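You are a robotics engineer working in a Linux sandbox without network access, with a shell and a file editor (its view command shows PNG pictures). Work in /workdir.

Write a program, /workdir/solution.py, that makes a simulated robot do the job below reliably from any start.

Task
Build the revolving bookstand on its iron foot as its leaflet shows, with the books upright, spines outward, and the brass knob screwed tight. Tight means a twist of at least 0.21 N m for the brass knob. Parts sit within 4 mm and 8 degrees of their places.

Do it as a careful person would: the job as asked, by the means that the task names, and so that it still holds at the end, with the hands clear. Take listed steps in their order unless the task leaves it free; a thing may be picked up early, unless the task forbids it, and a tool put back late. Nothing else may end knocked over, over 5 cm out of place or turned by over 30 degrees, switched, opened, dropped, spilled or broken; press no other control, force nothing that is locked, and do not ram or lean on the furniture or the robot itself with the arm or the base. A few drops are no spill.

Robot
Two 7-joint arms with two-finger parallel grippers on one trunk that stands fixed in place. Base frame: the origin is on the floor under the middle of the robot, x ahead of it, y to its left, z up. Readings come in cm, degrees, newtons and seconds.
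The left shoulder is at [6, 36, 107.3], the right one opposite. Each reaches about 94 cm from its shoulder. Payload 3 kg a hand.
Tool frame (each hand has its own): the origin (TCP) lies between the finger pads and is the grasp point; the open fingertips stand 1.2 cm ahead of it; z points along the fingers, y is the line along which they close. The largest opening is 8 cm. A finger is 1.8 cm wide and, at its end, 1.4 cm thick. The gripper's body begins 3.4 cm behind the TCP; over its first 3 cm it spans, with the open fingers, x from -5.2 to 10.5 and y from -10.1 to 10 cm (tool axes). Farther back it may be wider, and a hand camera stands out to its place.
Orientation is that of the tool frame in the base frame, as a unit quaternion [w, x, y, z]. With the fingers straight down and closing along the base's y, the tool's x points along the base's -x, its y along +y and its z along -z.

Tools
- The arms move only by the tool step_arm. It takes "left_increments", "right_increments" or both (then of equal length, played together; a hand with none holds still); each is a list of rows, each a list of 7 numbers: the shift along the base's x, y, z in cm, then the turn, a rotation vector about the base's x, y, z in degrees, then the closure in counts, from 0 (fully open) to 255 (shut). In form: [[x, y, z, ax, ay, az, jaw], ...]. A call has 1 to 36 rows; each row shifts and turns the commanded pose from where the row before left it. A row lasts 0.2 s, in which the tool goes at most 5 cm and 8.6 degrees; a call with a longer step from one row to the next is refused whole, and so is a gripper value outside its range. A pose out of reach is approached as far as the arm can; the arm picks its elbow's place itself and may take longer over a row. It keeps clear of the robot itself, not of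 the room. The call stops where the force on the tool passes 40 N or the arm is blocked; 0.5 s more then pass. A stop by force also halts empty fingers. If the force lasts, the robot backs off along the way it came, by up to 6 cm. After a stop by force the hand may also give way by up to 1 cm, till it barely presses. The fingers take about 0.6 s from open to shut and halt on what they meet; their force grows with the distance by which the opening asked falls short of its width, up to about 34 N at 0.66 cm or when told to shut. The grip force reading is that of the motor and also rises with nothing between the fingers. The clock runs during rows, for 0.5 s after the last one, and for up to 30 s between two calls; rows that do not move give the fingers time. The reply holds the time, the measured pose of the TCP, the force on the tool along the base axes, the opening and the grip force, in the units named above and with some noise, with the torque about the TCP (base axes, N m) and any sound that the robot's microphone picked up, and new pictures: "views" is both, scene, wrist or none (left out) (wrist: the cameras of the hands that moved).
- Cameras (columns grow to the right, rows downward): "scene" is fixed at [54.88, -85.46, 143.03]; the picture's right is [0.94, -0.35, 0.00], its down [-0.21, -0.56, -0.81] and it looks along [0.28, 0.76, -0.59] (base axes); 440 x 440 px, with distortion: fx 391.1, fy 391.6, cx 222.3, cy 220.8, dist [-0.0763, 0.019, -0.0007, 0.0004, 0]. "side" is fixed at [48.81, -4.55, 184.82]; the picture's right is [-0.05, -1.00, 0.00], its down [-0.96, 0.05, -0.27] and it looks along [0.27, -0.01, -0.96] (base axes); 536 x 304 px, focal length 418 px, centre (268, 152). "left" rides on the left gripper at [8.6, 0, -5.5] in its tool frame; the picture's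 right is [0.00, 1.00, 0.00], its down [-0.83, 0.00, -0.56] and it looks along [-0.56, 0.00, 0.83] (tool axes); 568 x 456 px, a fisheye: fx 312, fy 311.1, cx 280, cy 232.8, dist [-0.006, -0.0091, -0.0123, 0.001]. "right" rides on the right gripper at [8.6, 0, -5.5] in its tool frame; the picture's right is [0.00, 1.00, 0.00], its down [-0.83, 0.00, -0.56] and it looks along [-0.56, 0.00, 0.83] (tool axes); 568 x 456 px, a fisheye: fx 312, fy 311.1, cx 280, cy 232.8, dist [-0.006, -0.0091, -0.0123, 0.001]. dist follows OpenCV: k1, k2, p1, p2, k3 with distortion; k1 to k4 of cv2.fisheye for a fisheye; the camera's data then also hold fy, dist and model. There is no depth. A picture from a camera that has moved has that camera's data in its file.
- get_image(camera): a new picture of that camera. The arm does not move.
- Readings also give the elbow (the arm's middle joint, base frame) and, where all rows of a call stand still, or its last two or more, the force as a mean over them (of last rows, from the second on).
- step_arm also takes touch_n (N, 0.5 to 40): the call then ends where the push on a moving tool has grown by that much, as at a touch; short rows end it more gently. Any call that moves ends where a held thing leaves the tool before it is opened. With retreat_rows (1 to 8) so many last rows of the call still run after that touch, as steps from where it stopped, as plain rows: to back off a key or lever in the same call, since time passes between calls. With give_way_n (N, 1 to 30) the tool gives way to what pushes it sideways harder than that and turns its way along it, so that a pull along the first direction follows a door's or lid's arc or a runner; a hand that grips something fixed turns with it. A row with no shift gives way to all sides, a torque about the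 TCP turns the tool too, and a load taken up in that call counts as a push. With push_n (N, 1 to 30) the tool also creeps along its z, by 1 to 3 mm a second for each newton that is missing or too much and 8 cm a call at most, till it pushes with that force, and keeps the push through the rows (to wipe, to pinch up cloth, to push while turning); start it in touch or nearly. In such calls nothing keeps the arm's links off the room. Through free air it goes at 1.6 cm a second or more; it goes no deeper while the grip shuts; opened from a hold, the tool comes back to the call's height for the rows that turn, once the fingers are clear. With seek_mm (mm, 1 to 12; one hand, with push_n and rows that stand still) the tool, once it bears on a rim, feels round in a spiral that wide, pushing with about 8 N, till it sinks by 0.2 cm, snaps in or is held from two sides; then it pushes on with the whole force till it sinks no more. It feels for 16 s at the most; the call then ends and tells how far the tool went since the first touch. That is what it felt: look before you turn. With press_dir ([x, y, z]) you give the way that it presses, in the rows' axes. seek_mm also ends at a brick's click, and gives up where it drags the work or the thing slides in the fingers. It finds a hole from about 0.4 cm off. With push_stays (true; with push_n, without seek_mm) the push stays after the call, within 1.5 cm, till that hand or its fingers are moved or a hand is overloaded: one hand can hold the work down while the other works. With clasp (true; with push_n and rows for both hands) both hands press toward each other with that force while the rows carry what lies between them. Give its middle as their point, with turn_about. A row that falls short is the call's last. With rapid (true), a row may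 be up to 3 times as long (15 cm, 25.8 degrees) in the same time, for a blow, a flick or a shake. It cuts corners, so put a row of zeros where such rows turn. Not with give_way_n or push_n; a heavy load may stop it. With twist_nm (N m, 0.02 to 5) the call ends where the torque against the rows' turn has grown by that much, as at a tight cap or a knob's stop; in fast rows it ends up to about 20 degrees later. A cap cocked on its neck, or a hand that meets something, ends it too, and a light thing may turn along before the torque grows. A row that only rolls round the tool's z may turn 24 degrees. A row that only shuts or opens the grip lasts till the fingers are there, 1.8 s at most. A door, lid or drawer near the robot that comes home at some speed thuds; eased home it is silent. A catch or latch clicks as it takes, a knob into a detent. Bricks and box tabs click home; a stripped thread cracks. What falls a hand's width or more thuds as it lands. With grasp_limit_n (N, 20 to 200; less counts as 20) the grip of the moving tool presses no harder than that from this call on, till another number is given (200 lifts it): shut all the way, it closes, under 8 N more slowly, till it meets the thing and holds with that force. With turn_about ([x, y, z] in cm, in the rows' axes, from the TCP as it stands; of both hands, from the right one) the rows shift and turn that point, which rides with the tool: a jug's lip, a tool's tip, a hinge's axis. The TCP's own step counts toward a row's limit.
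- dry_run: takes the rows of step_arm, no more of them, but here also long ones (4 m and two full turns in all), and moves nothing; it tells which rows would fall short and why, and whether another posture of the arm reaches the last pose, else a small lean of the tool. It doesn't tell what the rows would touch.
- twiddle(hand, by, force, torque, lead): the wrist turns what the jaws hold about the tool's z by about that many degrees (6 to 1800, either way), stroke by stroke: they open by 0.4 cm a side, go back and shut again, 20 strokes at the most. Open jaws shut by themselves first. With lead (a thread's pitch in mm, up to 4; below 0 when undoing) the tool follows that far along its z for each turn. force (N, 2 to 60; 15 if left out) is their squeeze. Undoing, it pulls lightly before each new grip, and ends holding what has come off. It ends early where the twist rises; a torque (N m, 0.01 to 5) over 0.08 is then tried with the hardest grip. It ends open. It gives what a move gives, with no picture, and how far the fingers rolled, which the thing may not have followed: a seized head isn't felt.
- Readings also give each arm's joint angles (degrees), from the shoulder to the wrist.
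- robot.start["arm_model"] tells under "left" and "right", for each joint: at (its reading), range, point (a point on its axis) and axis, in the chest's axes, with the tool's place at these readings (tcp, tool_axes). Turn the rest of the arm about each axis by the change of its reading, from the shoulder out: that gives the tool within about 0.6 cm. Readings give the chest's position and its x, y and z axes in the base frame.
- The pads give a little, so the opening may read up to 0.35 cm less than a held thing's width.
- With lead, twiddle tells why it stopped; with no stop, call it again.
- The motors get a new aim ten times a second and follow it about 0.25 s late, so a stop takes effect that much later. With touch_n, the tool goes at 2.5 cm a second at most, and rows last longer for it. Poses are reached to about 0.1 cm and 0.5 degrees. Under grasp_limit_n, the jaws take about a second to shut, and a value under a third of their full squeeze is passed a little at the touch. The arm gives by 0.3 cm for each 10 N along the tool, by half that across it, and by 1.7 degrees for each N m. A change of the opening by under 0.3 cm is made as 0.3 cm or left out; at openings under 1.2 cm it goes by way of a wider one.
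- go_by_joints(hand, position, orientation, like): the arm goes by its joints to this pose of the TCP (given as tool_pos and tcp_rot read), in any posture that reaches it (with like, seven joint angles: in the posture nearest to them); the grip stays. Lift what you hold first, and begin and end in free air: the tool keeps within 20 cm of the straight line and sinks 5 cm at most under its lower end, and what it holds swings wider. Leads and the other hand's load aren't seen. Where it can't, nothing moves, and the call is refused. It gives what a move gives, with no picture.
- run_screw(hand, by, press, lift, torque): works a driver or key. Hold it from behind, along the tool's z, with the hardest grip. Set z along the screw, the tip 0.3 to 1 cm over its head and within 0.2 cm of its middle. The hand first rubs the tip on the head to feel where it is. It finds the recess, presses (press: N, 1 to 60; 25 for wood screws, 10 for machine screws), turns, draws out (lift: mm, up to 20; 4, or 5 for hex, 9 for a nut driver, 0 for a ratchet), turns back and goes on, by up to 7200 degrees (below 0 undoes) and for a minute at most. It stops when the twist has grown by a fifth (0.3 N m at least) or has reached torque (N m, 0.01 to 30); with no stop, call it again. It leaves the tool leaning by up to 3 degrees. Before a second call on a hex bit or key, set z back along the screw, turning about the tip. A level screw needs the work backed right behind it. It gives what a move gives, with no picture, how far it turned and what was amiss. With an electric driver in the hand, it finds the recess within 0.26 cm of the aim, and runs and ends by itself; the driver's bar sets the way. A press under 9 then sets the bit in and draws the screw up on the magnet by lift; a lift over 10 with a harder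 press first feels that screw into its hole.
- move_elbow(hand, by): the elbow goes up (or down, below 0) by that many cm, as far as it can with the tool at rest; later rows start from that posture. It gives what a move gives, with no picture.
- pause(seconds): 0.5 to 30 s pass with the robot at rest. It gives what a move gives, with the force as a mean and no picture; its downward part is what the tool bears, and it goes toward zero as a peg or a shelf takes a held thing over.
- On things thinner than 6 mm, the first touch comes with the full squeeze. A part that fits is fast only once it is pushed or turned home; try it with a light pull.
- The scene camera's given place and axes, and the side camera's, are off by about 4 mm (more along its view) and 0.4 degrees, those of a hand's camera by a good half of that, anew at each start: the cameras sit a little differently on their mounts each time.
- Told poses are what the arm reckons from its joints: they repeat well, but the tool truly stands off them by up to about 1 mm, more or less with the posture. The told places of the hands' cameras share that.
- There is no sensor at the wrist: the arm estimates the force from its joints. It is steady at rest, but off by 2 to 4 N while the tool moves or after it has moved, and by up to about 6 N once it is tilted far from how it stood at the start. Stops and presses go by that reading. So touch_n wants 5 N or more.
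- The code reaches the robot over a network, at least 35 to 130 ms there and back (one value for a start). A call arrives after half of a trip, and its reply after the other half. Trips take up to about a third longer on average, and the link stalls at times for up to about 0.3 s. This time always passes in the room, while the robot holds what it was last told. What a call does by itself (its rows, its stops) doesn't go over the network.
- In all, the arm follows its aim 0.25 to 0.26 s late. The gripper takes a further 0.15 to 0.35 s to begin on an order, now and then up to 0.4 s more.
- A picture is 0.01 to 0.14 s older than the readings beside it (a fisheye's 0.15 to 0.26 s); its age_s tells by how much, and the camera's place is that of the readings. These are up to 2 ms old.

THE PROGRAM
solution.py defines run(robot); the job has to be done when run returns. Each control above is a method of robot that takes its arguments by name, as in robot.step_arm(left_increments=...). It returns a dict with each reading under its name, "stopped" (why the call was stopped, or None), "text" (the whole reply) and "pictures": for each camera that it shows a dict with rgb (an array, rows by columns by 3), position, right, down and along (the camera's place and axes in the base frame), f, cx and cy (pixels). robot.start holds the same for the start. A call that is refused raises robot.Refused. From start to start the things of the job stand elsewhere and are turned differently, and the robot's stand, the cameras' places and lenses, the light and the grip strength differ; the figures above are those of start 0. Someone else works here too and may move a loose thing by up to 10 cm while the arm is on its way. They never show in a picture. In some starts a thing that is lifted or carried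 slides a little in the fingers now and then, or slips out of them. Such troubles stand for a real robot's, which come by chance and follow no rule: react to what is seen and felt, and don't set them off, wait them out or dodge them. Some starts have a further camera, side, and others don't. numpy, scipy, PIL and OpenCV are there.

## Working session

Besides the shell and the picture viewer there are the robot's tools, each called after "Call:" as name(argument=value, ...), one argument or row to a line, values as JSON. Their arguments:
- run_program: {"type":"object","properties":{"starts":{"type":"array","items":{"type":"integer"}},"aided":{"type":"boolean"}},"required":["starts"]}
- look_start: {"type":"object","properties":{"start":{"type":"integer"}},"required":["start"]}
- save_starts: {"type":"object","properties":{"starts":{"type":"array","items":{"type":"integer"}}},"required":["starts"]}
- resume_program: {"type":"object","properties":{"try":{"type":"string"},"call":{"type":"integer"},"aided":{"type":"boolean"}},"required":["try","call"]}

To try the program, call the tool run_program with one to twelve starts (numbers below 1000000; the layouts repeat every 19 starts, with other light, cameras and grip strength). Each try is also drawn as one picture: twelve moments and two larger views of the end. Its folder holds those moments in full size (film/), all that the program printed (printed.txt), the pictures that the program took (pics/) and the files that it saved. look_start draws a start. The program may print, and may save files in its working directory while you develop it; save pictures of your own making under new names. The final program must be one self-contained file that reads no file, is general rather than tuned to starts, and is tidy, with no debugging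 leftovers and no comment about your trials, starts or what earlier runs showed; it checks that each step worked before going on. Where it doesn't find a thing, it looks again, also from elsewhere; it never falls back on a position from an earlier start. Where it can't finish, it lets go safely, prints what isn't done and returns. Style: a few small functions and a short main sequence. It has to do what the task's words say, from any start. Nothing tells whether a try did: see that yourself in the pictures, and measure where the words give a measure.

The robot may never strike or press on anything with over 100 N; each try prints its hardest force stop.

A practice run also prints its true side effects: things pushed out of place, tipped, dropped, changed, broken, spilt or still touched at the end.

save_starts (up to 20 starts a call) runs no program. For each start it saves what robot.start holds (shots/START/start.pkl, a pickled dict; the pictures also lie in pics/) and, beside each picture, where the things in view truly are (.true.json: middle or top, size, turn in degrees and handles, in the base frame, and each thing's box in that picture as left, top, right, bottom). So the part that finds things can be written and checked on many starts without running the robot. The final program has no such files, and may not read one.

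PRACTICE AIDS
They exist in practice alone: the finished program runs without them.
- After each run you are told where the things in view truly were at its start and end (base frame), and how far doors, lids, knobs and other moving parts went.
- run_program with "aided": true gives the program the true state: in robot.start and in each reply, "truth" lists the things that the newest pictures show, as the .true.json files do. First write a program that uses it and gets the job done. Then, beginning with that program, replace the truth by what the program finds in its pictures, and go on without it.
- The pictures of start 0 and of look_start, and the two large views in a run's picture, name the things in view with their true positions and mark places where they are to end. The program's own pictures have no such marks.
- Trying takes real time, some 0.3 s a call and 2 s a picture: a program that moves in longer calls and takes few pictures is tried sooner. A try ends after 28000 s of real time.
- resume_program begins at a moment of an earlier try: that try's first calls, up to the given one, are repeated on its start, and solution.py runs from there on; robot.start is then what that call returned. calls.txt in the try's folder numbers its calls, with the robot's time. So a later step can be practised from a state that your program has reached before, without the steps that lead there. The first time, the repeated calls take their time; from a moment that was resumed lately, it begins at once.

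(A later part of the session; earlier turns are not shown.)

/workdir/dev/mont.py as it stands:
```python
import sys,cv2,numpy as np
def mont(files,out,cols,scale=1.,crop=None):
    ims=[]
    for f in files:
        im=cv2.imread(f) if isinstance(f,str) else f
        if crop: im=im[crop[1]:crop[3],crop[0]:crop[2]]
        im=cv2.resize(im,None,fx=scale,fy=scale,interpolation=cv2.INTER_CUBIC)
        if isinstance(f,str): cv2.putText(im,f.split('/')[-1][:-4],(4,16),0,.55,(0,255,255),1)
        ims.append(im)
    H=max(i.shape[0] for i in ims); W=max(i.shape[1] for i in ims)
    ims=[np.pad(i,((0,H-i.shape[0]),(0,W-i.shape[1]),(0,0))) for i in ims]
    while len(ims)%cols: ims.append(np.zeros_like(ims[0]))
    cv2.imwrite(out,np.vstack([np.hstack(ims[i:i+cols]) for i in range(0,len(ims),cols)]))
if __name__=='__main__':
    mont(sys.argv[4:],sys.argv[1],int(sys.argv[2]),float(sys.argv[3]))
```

View /workdir/v/b.png

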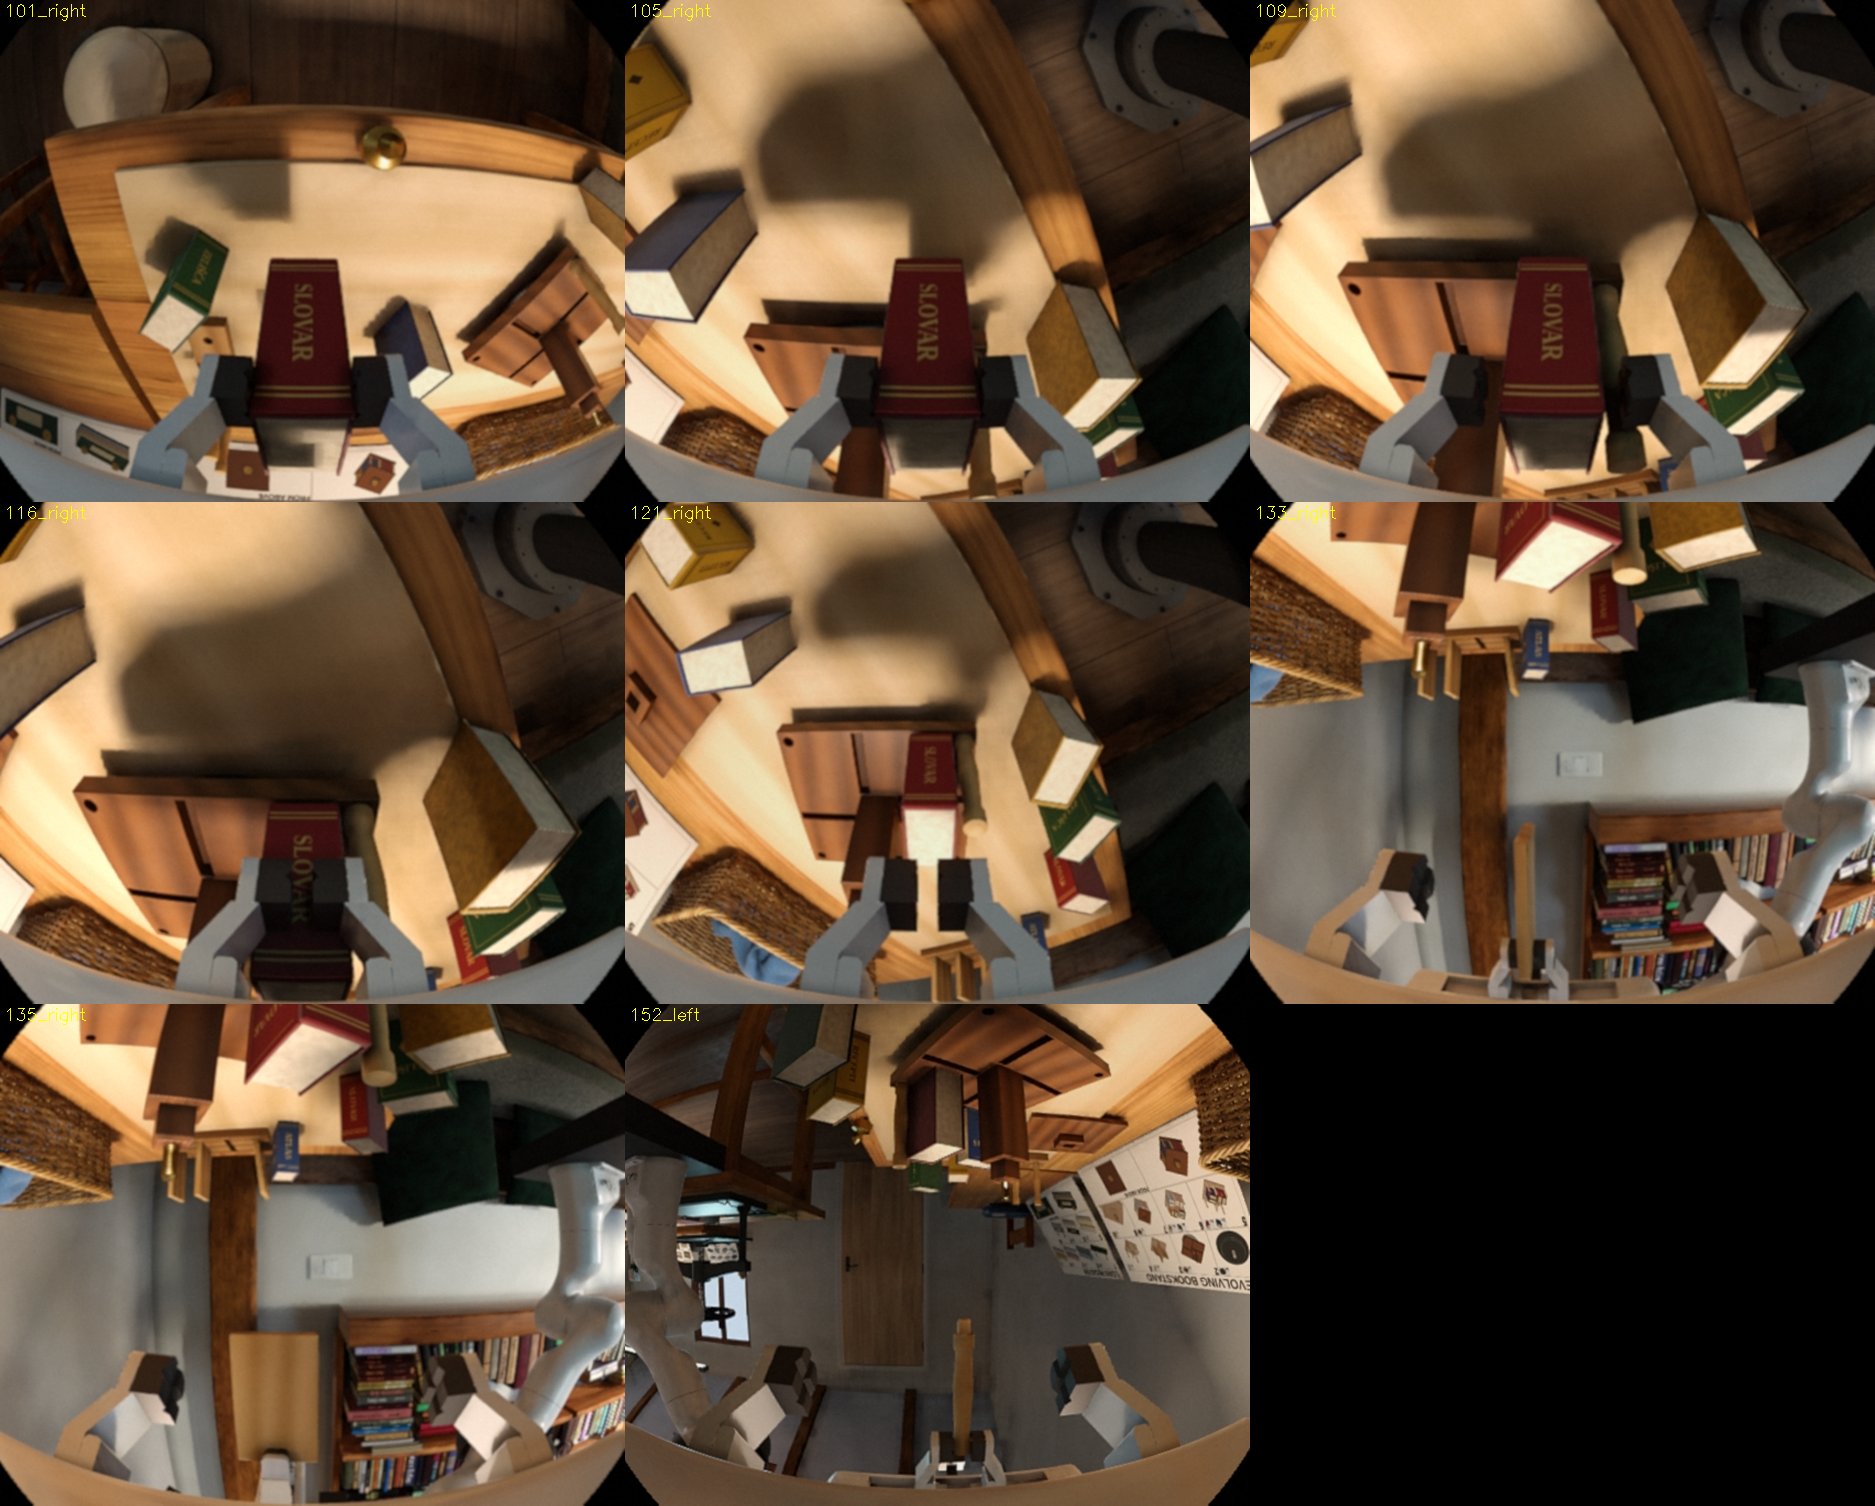

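```bash
cd /workdir; ls runs/009_start0/pics/*.png runs/009_start0/film/ | xargs -n1 basename | tr '\n' ' '; sed -n '30,56p' runs/009_start0/calls.txt | tr '\n' ';'; echo; sed -n '30,56p' runs/008_start0/calls.txt | tr '\n' ';'; python3 - <<'E'
import cv2,numpy as np
ims=[]
for f,c in [('133_right',(248,330)),('135_right',(250,330)),('152_left',(306,325))]:
    im=cv2.imread(f'runs/009_start0/pics/{f}.png'); ims.append(cv2.resize(im[c[1]-55:c[1]+65,c[0]-50:c[0]+50],None,fx=5,fy=5,interpolation=cv2.INTER_CUBIC))
im=cv2.imread('runs/009_start0/pics/133_right.png'); ims.append(cv2.resize(im[90:210,160:260],None,fx=5,fy=5,interpolation=cv2.INTER_CUBIC))
cv2.imwrite('v/a.png',np.hstack(ims))
E
```

```text
094_side.png 101_right.png 105_right.png 109_right.png 110_side.png 116_right.png 117_side.png 121_right.png 122_side.png 133_right.png 135_right.png 152_left.png : 00_49s.png 01_62s.png 02_71s.png 03_84s.png 04_98s.png 05_105s.png 06_120s.png 07_127s.png 08_142s.png 09_162s.png 10_171s.png 11_185s.png 30 49.0 s get_image;31 51.7 s step_arm;32 52.7 s step_arm;33 56.1 s step_arm;34 57.5 s step_arm;35 57.6 s get_image;36 58.8 s step_arm;37 60.9 s step_arm;38 62.3 s step_arm;39 62.4 s get_image;40 65.3 s step_arm;41 66.7 s step_arm;42 66.8 s get_image;43 70.8 s step_arm;44 72.0 s step_arm;45 72.1 s get_image;46 72.2 s get_image;47 73.8 s step_arm;48 75.5 s step_arm;49 76.7 s step_arm;50 78.1 s step_arm;51 78.2 s get_image;52 80.6 s step_arm;53 80.7 s get_image;54 81.5 s step_arm;55 83.7 s step_arm;56 85.1 s step_arm;
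30 49.0 s get_image;31 51.7 s step_arm;32 52.7 s step_arm;33 56.1 s step_arm;34 57.5 s step_arm;35 57.6 s get_image;36 58.8 s step_arm;37 60.9 s step_arm;38 62.5 s step_arm;39 62.6 s get_image;40 65.4 s step_arm;41 66.8 s step_arm;42 66.9 s get_image;43 69.3 s step_arm;44 70.5 s step_arm;45 70.6 s get_image;46 70.7 s get_image;47 72.3 s step_arm;48 74.0 s step_arm;49 75.2 s step_arm;50 76.6 s step_arm;51 76.7 s get_image;52 79.1 s step_arm;53 79.2 s get_image;54 80.0 s step_arm;55 82.2 s step_arm;56 83.6 s step_arm;
```

View /workdir/v/a.png

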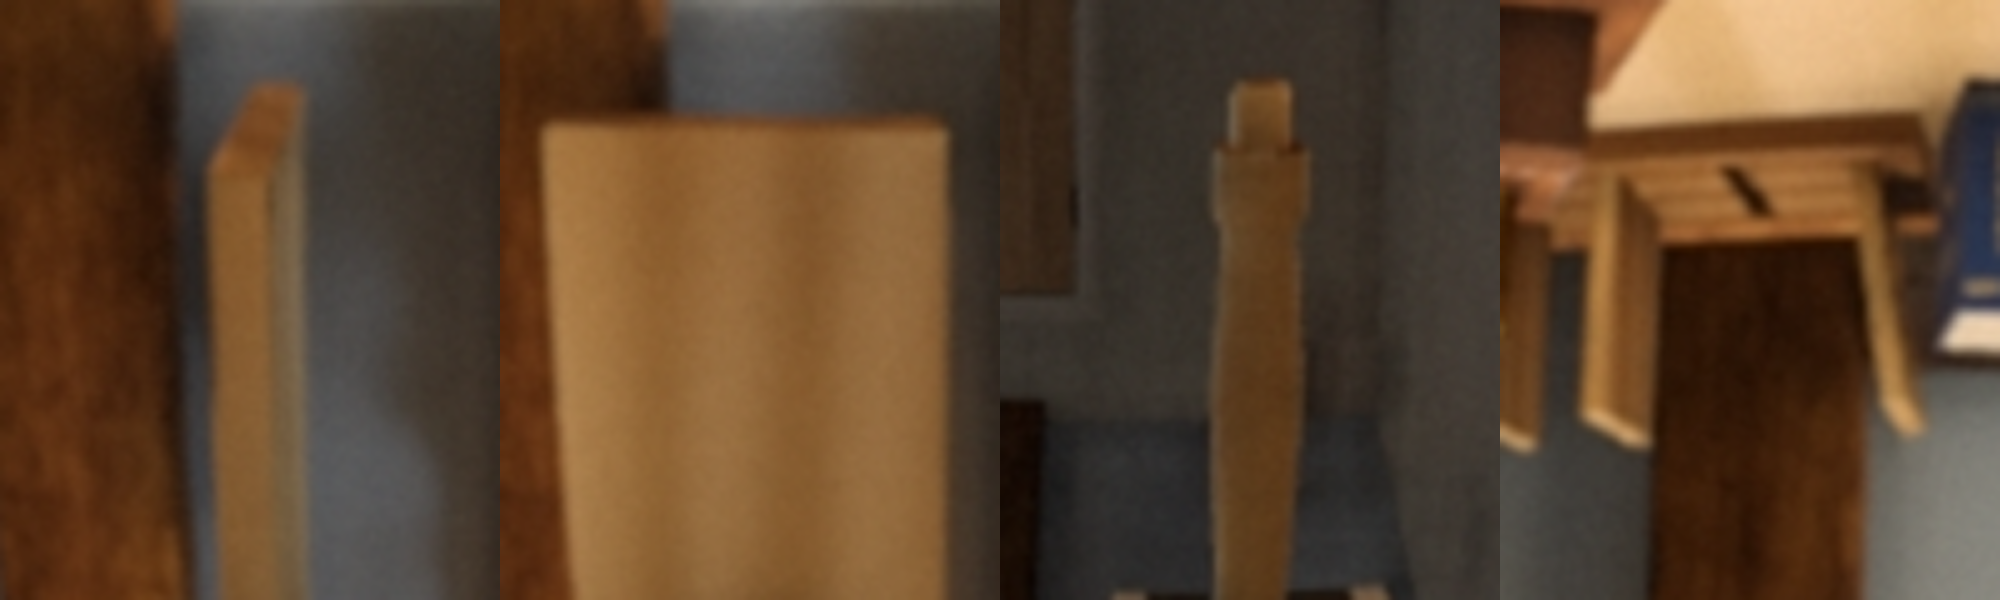

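View /workdir/runs/009_start0/film.png

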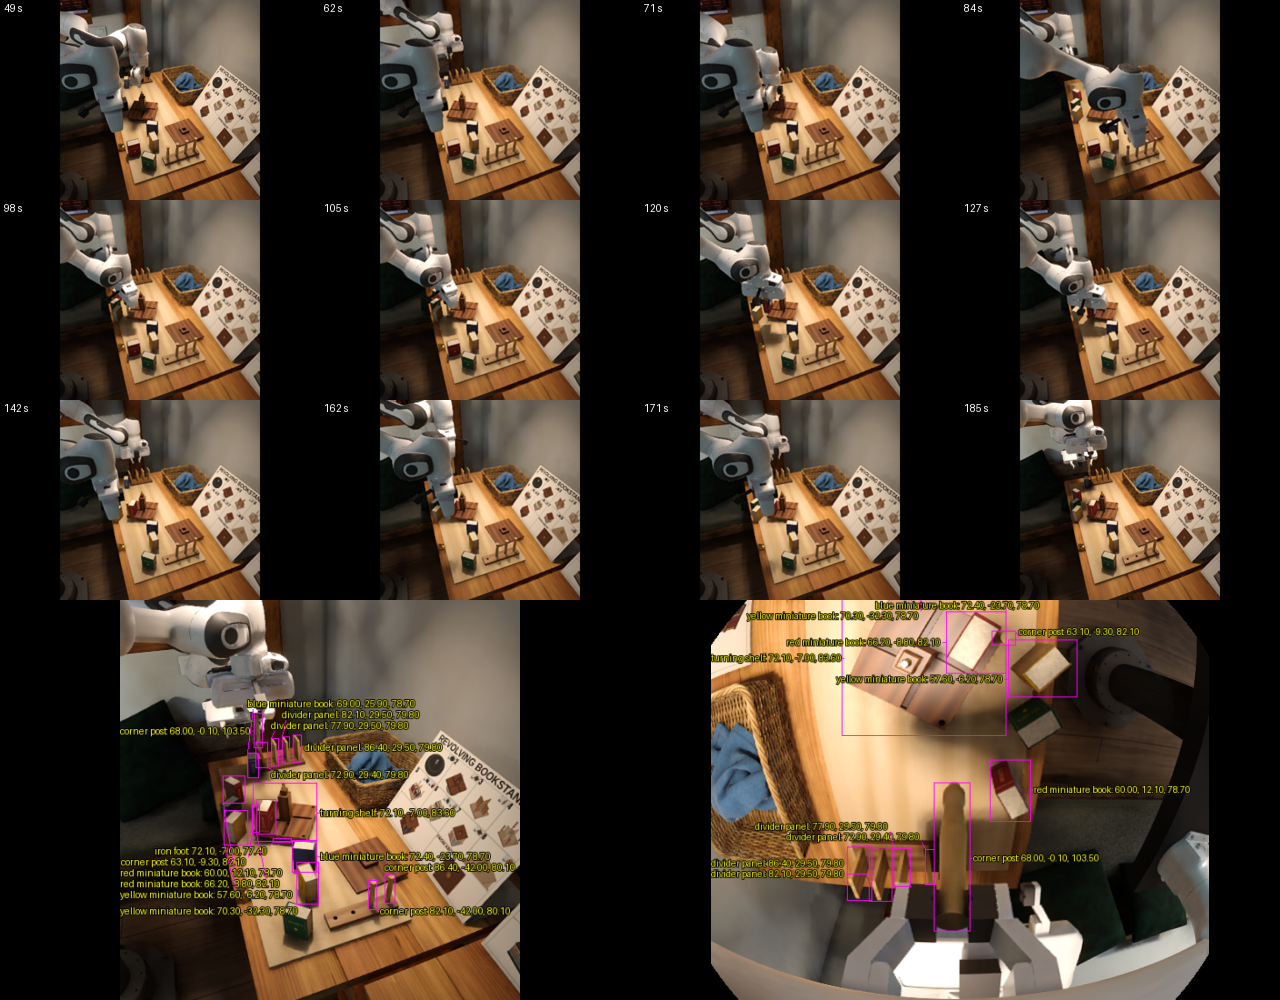

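```bash
cd /workdir; ls dev v runs; cat dev/cam.py; cat dev/xlib.py
```

```text
dev:
P_left.pkl
P_right.pkl
cam.py
e1.py
e2.py
e3.py
e4.py
e5.py
e6.py
m1.py
m2.py
m3.py
m4.py
meas.py
mont.py
xlib.py

runs:
002_start13
003_start0
004_start0
005_start0
006_start0
007_start0
008_start0
009_start0

v:
0_left.png
0_right.png
0_scene.png
0_side.png
a.png
b.png
leaf009.png
leaf018.png
leaf_final.png
side_0.png
side_9.png
import numpy as np, cv2, json, pickle
def loadpic(path):
    p=json.load(open(path[:-4]+'.json')); p['rgb']=cv2.imread(path)[:,:,::-1].copy(); return p
def axes(p):
    M=np.array([p['right'],p['down'],p['along']],float)
    u,_,v=np.linalg.svd(M); return u@v
def project(p,X):
    X=np.asarray(X,float); c=(X-np.asarray(p['position']))@axes(p).T
    fx=p['f']; fy=p.get('fy',fx); m=p.get('model')
    if m=='fisheye':
        r=np.hypot(c[...,0],c[...,1])+1e-12; t=np.arctan2(r,c[...,2]); k=p['dist']
        td=t*(1+k[0]*t**2+k[1]*t**4+k[2]*t**6+k[3]*t**8)
        x=c[...,0]/r*td; y=c[...,1]/r*td
    else:
        x=c[...,0]/c[...,2]; y=c[...,1]/c[...,2]
        if m=='radial':
            k1,k2,p1,p2,k3=p['dist']; r2=x*x+y*y; g=1+k1*r2+k2*r2**2+k3*r2**3
            x,y=x*g+2*p1*x*y+p2*(r2+2*x*x), y*g+p1*(r2+2*y*y)+2*p2*x*y
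    return np.stack([p['cx']+fx*x,p['cy']+fy*y],-1)
def ray(p,uv):
    uv=np.asarray(uv,float); fx=p['f']; fy=p.get('fy',fx); m=p.get('model')
    x=(uv[...,0]-p['cx'])/fx; y=(uv[...,1]-p['cy'])/fy
    if m=='fisheye':
        td=np.hypot(x,y)+1e-12; t=td.copy(); k=p['dist']
        for _ in range(20): t=td/(1+k[0]*t**2+k[1]*t**4+k[2]*t**6+k[3]*t**8)
        d=np.stack([x/td*np.sin(t),y/td*np.sin(t),np.cos(t)],-1)
    else:
        if m=='radial':
            k1,k2,p1,p2,k3=p['dist']; x0,y0=x,y
            for _ in range(20):
                r2=x*x+y*y; g=1+k1*r2+k2*r2**2+k3*r2**3
                x,y=(x0-2*p1*x*y-p2*(r2+2*x*x))/g,(y0-p1*(r2+2*y*y)-2*p2*x*y)/g
        d=np.stack([x,y,np.ones_like(x)],-1); d/=np.linalg.norm(d,axis=-1,keepdims=True)
    return d@axes(p)
def onz(p,uv,z):
    d=ray(p,uv); o=np.asarray(p['position']); return o+d*((z-o[2])/d[...,2])[...,None]
def tri(obs):
    A=np.zeros((3,3)); b=np.zeros(3)
    for p,uv in obs:
        d=ray(p,uv); M=np.eye(3)-np.outer(d,d); A+=M; b+=M@np.asarray(p['position'])
    return np.linalg.solve(A,b)
def ortho(p,z,x0,x1,y0,y1,s,interp=cv2.INTER_CUBIC):
    """top view, up=+x, left=+y; s px/cm"""
    xs=x1-(np.arange(int((x1-x0)*s))+.5)/s; ys=y1-(np.arange(int((y1-y0)*s))+.5)/s
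    X,Y=np.meshgrid(xs,ys,indexing='ij'); uv=project(p,np.stack([X,Y,np.full_like(X,z)],-1)).astype(np.float32)
    return cv2.remap(p['rgb'],uv[...,0],uv[...,1],interp)
def save(path,rgb): cv2.imwrite(path,np.ascontiguousarray(rgb[:,:,::-1]) if rgb.ndim==3 else rgb)
import numpy as np, cv2, json, pickle
from scipy.spatial.transform import Rotation as Rot
DOWN=np.array([[-1.,0,0],[0,1,0],[0,0,-1]])
def rz(a): return Rot.from_euler('z',a,degrees=True).as_matrix()
def ry(a): return Rot.from_euler('y',a,degrees=True).as_matrix()
def RR(yaw,pitch): return rz(yaw)@ry(-pitch)@DOWN
class H:
    def __init__(s,robot,h):
        s.r=robot; s.h=h; s.last=robot.start
        s.jaw=255 if robot.start[h+'_gripper_force']>8 else int(np.clip(round((8-robot.start[h+'_opening'])/8*255),0,255))
        s.sync()
    def meas(s):
        q=s.last[s.h+'_tcp_rot']; return np.array(s.last[s.h+'_tool_pos'],float), Rot.from_quat([q[1],q[2],q[3],q[0]]).as_matrix()
    def sync(s,rot=True):
        s.p,R=s.meas()
        if rot:
            s.R=R; e=Rot.from_matrix(R@DOWN.T).as_euler('xyz',degrees=True); s.pitch=-e[1]
            j=s.last[s.h+'_joint angles'][6]*(1 if s.h=='left' else -1); s.yaw=e[2]+360*round((j-e[2])/360)
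    def rows(s,p,yaw=None,pitch=None,step=4.,turn=8.):
        yaw=s.yaw if yaw is None else yaw; pitch=s.pitch if pitch is None else pitch
        d=np.array(p,float)-s.p; n=int(max(1,np.ceil(np.linalg.norm(d)/step),np.ceil(np.hypot(yaw-s.yaw,pitch-s.pitch)/turn))); out=[]
        for i in range(1,n+1):
            R=RR(s.yaw+(yaw-s.yaw)*i/n,s.pitch+(pitch-s.pitch)*i/n); out.append([*map(float,d/n),*map(float,Rot.from_matrix(R@s.R.T).as_rotvec(degrees=True)),s.jaw]); s.R=R
        s.p=np.array(p,float); s.yaw=yaw; s.pitch=pitch; return out
    def still(s,n): return [[0,0,0,0,0,0,s.jaw]]*n
    def step(s,rows,tag='',**k):
        for i in range(0,len(rows),36):
            s.last=s.r.step_arm(**{s.h+'_increments':rows[i:i+36]},**k)
            if s.last['stopped']: break
        if s.last['stopped']: s.p[2]=s.meas()[0][2]
        s.show(tag); return s.last
    def show(s,tag=''):
        L=s.last; p,R=s.meas(); h=s.h
        extra=[l for l in L['text'].split('\n') if not l.startswith(('time','left_','right_','chest','left joints','right joints'))]
        print(tag,h[0],p,np.round(Rot.from_matrix(R@DOWN.T).as_euler('xyz',degrees=True),1),'F',L[h+'_ft_force'],'Tz',L[h+'_ft_torque'][2],'o',L[h+'_opening'],'g',L[h+'_gripper_force'],*[e[:230] for e in extra])
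    def go(s,p,yaw=None,pitch=None,step=4.,turn=8.,tag='',n=2,**k):
        return s.step(s.rows(p,yaw,pitch,step,turn)+s.still(n),tag,**k)
    def dz(s,d,**k): return s.go(s.p+[0,0,d],**k)
    def grip(s,w,**k):
        s.jaw=int(np.clip(round((8-w)/8*255),0,255)); return s.step(s.still(1),'grip%.1f'%w,**k)
    def pic(s,cam=None):
        r=s.r.get_image(camera=cam or s.h); s.truth=r.get('truth'); return r['pictures'][cam or s.h]
    def tell(s,*names):
        r=s.r.get_image(camera='side')
        T=r.get('truth'); T=T['things'] if isinstance(T,dict) else T
        out=[t for t in T if any(n in t['name'] for n in names)]
        print('   TRUTH',[(t['name'][:7],t['centre'],t['yaw'],t['tilt']) for t in out]); return out
```

```bash
cd /workdir; cat dev/meas.py; cat dev/e6.py; cat dev/m4.py
```

```text
import sys,glob; sys.path.insert(0,'/workdir/dev')
from cam import *
from mont import mont
from scipy.spatial.transform import Rotation as Rot
from scipy.optimize import least_squares
def rz(a): return Rot.from_euler('z',a,degrees=True).as_matrix()
def corr(p,c):
    q=dict(p); A=axes(p); A2=Rot.from_rotvec(c[3:],degrees=True).as_matrix()@A
    q['position']=np.array(p['position'])+np.array(c[:3])@A; q['right'],q['down'],q['along']=A2; return q
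def line(a,b,n=12):
    t=(np.arange(n)+.7)/(n+.4); a=np.array(a,float); b=np.array(b,float)
    return a+t[:,None]*(b-a), np.tile((b-a)/np.linalg.norm(b-a),(n,1))
def rect(x0,x1,y0,y1,z,n=12):
    c=[(x0,y0,z),(x1,y0,z),(x1,y1,z),(x0,y1,z)]
    return [line(c[i],c[(i+1)%4],n) for i in range(4)]
def boxe(x0,x1,y0,y1,z0,z1,n=12,bottom=False):
    return rect(x0,x1,y0,y1,z1,n)+(rect(x0,x1,y0,y1,z0,n) if bottom else [])+[line((x,y,z0),(x,y,z1),n) for x in(x0,x1) for y in(y0,y1)]
def circ(x,y,z,r,n=24):
    a=np.arange(n)*2*np.pi/n
    return [(np.c_[x+r*np.cos(a),y+r*np.sin(a),np.full(n,z)],np.c_[-np.sin(a),np.cos(a),0*a])]
def sil(x,y,z0,r0,z1,r1,eye,n=10):
    d=np.array([eye[0]-x,eye[1]-y]); d/=np.linalg.norm(d); s=np.array([-d[1],d[0]])
    return [line((*(np.array([x,y])+k*r0*s),z0),(*(np.array([x,y])+k*r1*s),z1),n) for k in(1,-1)]
def hidden(eye,P,boxes,eps=.04):
    h=np.zeros(len(P),bool); D=P-eye
    for b in boxes:
        if len(b)==6:
            lo=np.array(b[0::2])+eps; hi=np.array(b[1::2])-eps
            t0=(lo-eye)/(D+1e-12); t1=(hi-eye)/(D+1e-12)
            a=np.minimum(t0,t1).max(1); c=np.maximum(t0,t1).min(1)
        else:
            x,y,r,z0,z1=b; r-=eps; e=eye[:2]-[x,y]
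            A=(D[:,:2]**2).sum(1); B=D[:,:2]@e; C=e@e-r*r; q=B*B-A*C; s=np.sqrt(np.maximum(q,0))
            t0=(z0+eps-eye[2])/D[:,2]; t1=(z1-eps-eye[2])/D[:,2]
            a=np.maximum((-B-s)/A,np.minimum(t0,t1)); c=np.where(q>0,np.minimum((-B+s)/A,np.maximum(t0,t1)),-1)
        h|=(a<c)&(a<1)&(c>0)
    return h
def selfmask():
    m=np.zeros((456,568),np.uint8)
    cv2.fillPoly(m,[np.array([(0,385),(45,395),(62,362),(105,335),(118,305),(172,305),(180,335),(172,388),(135,410),(135,425),(280,432),(428,425),(428,410),(385,388),(378,335),(385,305),(440,305),(452,335),(490,362),(505,392),(568,370),(568,456),(0,456)])],1)
    v,u=np.mgrid[:456,:568]; m[np.hypot(u-280,v-233)>322]=1; m[:3]=1; m[:,:3]=1; m[:,-3:]=1
    return m
SM=selfmask()
def search(p,uv,nrm,R):
    if 'f32' not in p: p['f32']=cv2.GaussianBlur(p['rgb'].astype(np.float32),(0,0),.6)
    s=np.arange(-R-1,R+1.01,.5); t=np.c_[-nrm[:,1],nrm[:,0]]; prof=0
    for k in(-1.5,0,1.5):
        q=(uv[:,None]+s[None,:,None]*nrm[:,None]+k*t[:,None]).astype(np.float32)
        prof=prof+cv2.remap(p['f32'],q[...,0],q[...,1],cv2.INTER_CUBIC)/3
    g=np.linalg.norm(prof[:,2:]-prof[:,:-2],axis=-1); s=s[1:-1]
    pk=(g[:,1:-1]>=g[:,2:])&(g[:,1:-1]>g[:,:-2]); sc=np.sqrt(g[:,1:-1])*pk*np.exp(-.5*(s[1:-1]/(.7*R))**2)
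    i=sc.argmax(1)+1; n=np.arange(len(uv)); a,b,c=g[n,i-1],g[n,i],g[n,i+1]
    return s[i]+.25*(a-c)/np.minimum(a-2*b+c,-1e-6), np.where(sc.max(1)>0,b,0)
def fit(pics,model,P,free,sched=(6,4,3,2,2),verbose=True):
    """model(P,eye)->(edges,boxes) in object frame; pose in P x,y,yaw ; cal c0..c5"""
    def geo(P,p,objs):
        q=corr(p,[P['c%d'%i] for i in range(6)]); out=[]
        for key,m in objs:
            R=rz(P[key+'a']); o=np.array([P[key+'x'],P[key+'y'],0]); eye=(q['position']-o)@R
            E,B=m(P,eye); X=np.vstack([e[0] for e in E]); T=np.vstack([e[1] for e in E])
            out.append((X@R.T+o,T@R.T,eye,X,B))
        return q,out
    for R in sched:
        M=[]
        for p in pics:
            q,out=geo(P,p,model); X=np.vstack([o[0] for o in out]); T=np.vstack([o[1] for o in out]); vis=~np.concatenate([hidden(o[2],o[3],o[4]) for o in out])
            uv=project(q,X); t=project(q,X+.01*T)-uv; t/=np.linalg.norm(t,axis=1,keepdims=True); n=np.c_[-t[:,1],t[:,0]]
            ij=np.round(uv).astype(int); ins=(ij>=0).all(1)&(ij<[568,456]).all(1); vis&=ins; vis[vis]=SM[ij[vis,1],ij[vis,0]]==0
            d,g=search(p,uv,n,R); ok=vis&(g>5); M.append((ok,(uv+d[:,None]*n)[ok],n[ok],np.minimum(g[ok]/25,1),vis))
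        def res(x):
            Q=dict(P); Q.update(zip(free,x)); r=[]
            for p,(ok,tg,n,w,_) in zip(pics,M):
                q,out=geo(Q,p,model); X=np.vstack([o[0] for o in out]); r.append(((project(q,X[ok])-tg)*n).sum(1)*w)
            return np.concatenate(r)
        s=least_squares(res,[P[k] for k in free],loss='cauchy',f_scale=.15*R+.1,max_nfev=6,diff_step=None,x_scale=1.)
        P.update(zip(free,s.x))
    if verbose: print('n',len(s.fun),'med',np.median(np.abs(s.fun)).round(3),{k:round(float(P[k]),3) for k in free})
    ims=[]
    for p,m in zip(pics,M):
        q,out=geo(P,p,model); uv=project(q,np.vstack([o[0] for o in out]))[m[4]]
        if not len(uv): continue
        c=(uv.min(0)+uv.max(0))/2; h=max(40,(uv.max(0)-uv.min(0)).max()/2+12); k=300/h
        A=np.array([[k,0,300-k*c[0]],[0,k,300-k*c[1]]]); im=cv2.warpAffine((255*(p['rgb'][:,:,::-1]/255.)**.7).astype(np.uint8),A,(600,600),flags=cv2.INTER_CUBIC)
        for u in uv@A[:,:2].T+A[:,2]: cv2.circle(im,(int(u[0]*16),int(u[1]*16)),18,(0,255,0),-1,cv2.LINE_AA,4)
        ims.append(im)
    return ims
def shelf(P,eye):
    h=P['h']; z=P['zs']; c=P['c']; t=P['t']
    E=boxe(-h,h,-h,h,P['z0'],z,20)+boxe(-c,c,-c,c,z,P['zc'])+boxe(-t,t,-t,t,P['zc'],P['zt'],6)+sil(0,0,P['zt']+.2,P['rs'],P['z0']+13.1,P['rs'],eye,5)
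    for k in range(4):
        R=rz(90*k)
        for a,b in rect(P['s0'],P['s1'],P['w0'],P['w1'],z,10)+circ(P['hp'],P['hp'],z,P['hr'],10): E.append((a@R.T,b@R.T))
    return E,[(-h,h,-h,h,P['z0'],z),(-c,c,-c,c,z,P['zc']),(-t,t,-t,t,P['zc'],P['zt'])]
def foot(P,eye):
    E=circ(0,0,P['fz1'],P['fr1'],60)+circ(0,0,P['fz2'],P['fr2'],50)+sil(0,0,P['fz2']+.5,P['pr'],79.2,P['pr'],eye)
    return E,[(0,0,P['fr2'],74.9,P['fz2']),(0,0,P['pr'],74.9,80)]
def bay(c,a,u,w,z): return rz(a)@[u,w,0]+[c[0],c[1],z]
def run(robot):
    L=H(robot,'left'); R=H(robot,'right'); c=(72.04,-7.02)
    R.grip(4.5); R.go([58.15,-32.8,92],0,0); R.go([58.15,-32.8,81.9]); R.grip(0); R.dz(10); R.pic()
    R.go(bay(c,240,13.4,-4.2,93),60); R.go(bay(c,240,13.4,-4.2,85.5)); R.pic(); R.go(bay(c,240,8.5,-4.2,85.5),step=1); R.go(bay(c,240,8.5,-4.2,85.28),step=.2); R.grip(4.2); R.pic(); R.tell('red','shelf')
    R.go(bay(c,240,10.6,-4.2,85.3),step=1); R.grip(.6); R.go(bay(c,240,10.6,-4.2,83.8)); R.go(bay(c,240,8.1,-4.2,83.8),step=.3); R.pic(); R.tell('red','shelf'); R.go(bay(c,240,10.6,-4.2,83.8)); R.dz(10); R.pic(); R.tell('red','shelf')
    R.go([55,-30,100],0)
    L.go([77.8,29.5,92],-90,0); L.go([77.8,29.5,84.5]); L.grip(0); L.dz(12); L.go([68,0,108],-90); 
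    R.grip(8); R.go([66,-12,98],90,56); R.pic(); L.go(L.p,-180); R.pic(); R.go([60,-30,100],0,0);
    L.go([77.8,29.5,96],-90);  L.go([77.8,29.5,84.6]); L.grip(2.4); L.dz(10)
    R.grip(3); R.go([77.8,-42,92],0,0); R.go([77.8,-42,84.6]); R.grip(0); R.dz(12); R.go([68,0,108],90)
    L.grip(8); L.go([66,11,99],-90,56); L.pic(); 
from meas import *
# leaflet final picture, fitted with a camera model
p=loadpic('runs/004_start0/pics/006_right.png')
o=np.array([103.1,-10.2,74.3]); ex=np.array([-2.15,-42.2,0]); ex/=np.linalg.norm(ex)
hor=np.cross(ex,[0,0,1.]); hor*=np.sign(hor[0]); a=np.radians(30); ey=hor*np.sin(a)+np.array([0,0,np.cos(a)])
s=150
u,v=np.meshgrid(np.arange(9*s)/s+7,9.6-np.arange(9*s)/s)
uv=project(p,o+u[...,None]*ex+v[...,None]*ey).astype(np.float32)
im=cv2.remap(p['rgb'],uv[...,0],uv[...,1],cv2.INTER_LANCZOS4)
im=(255*(im/255.)**.6).astype(np.uint8)
save('v/leaf_final.png',im)
```

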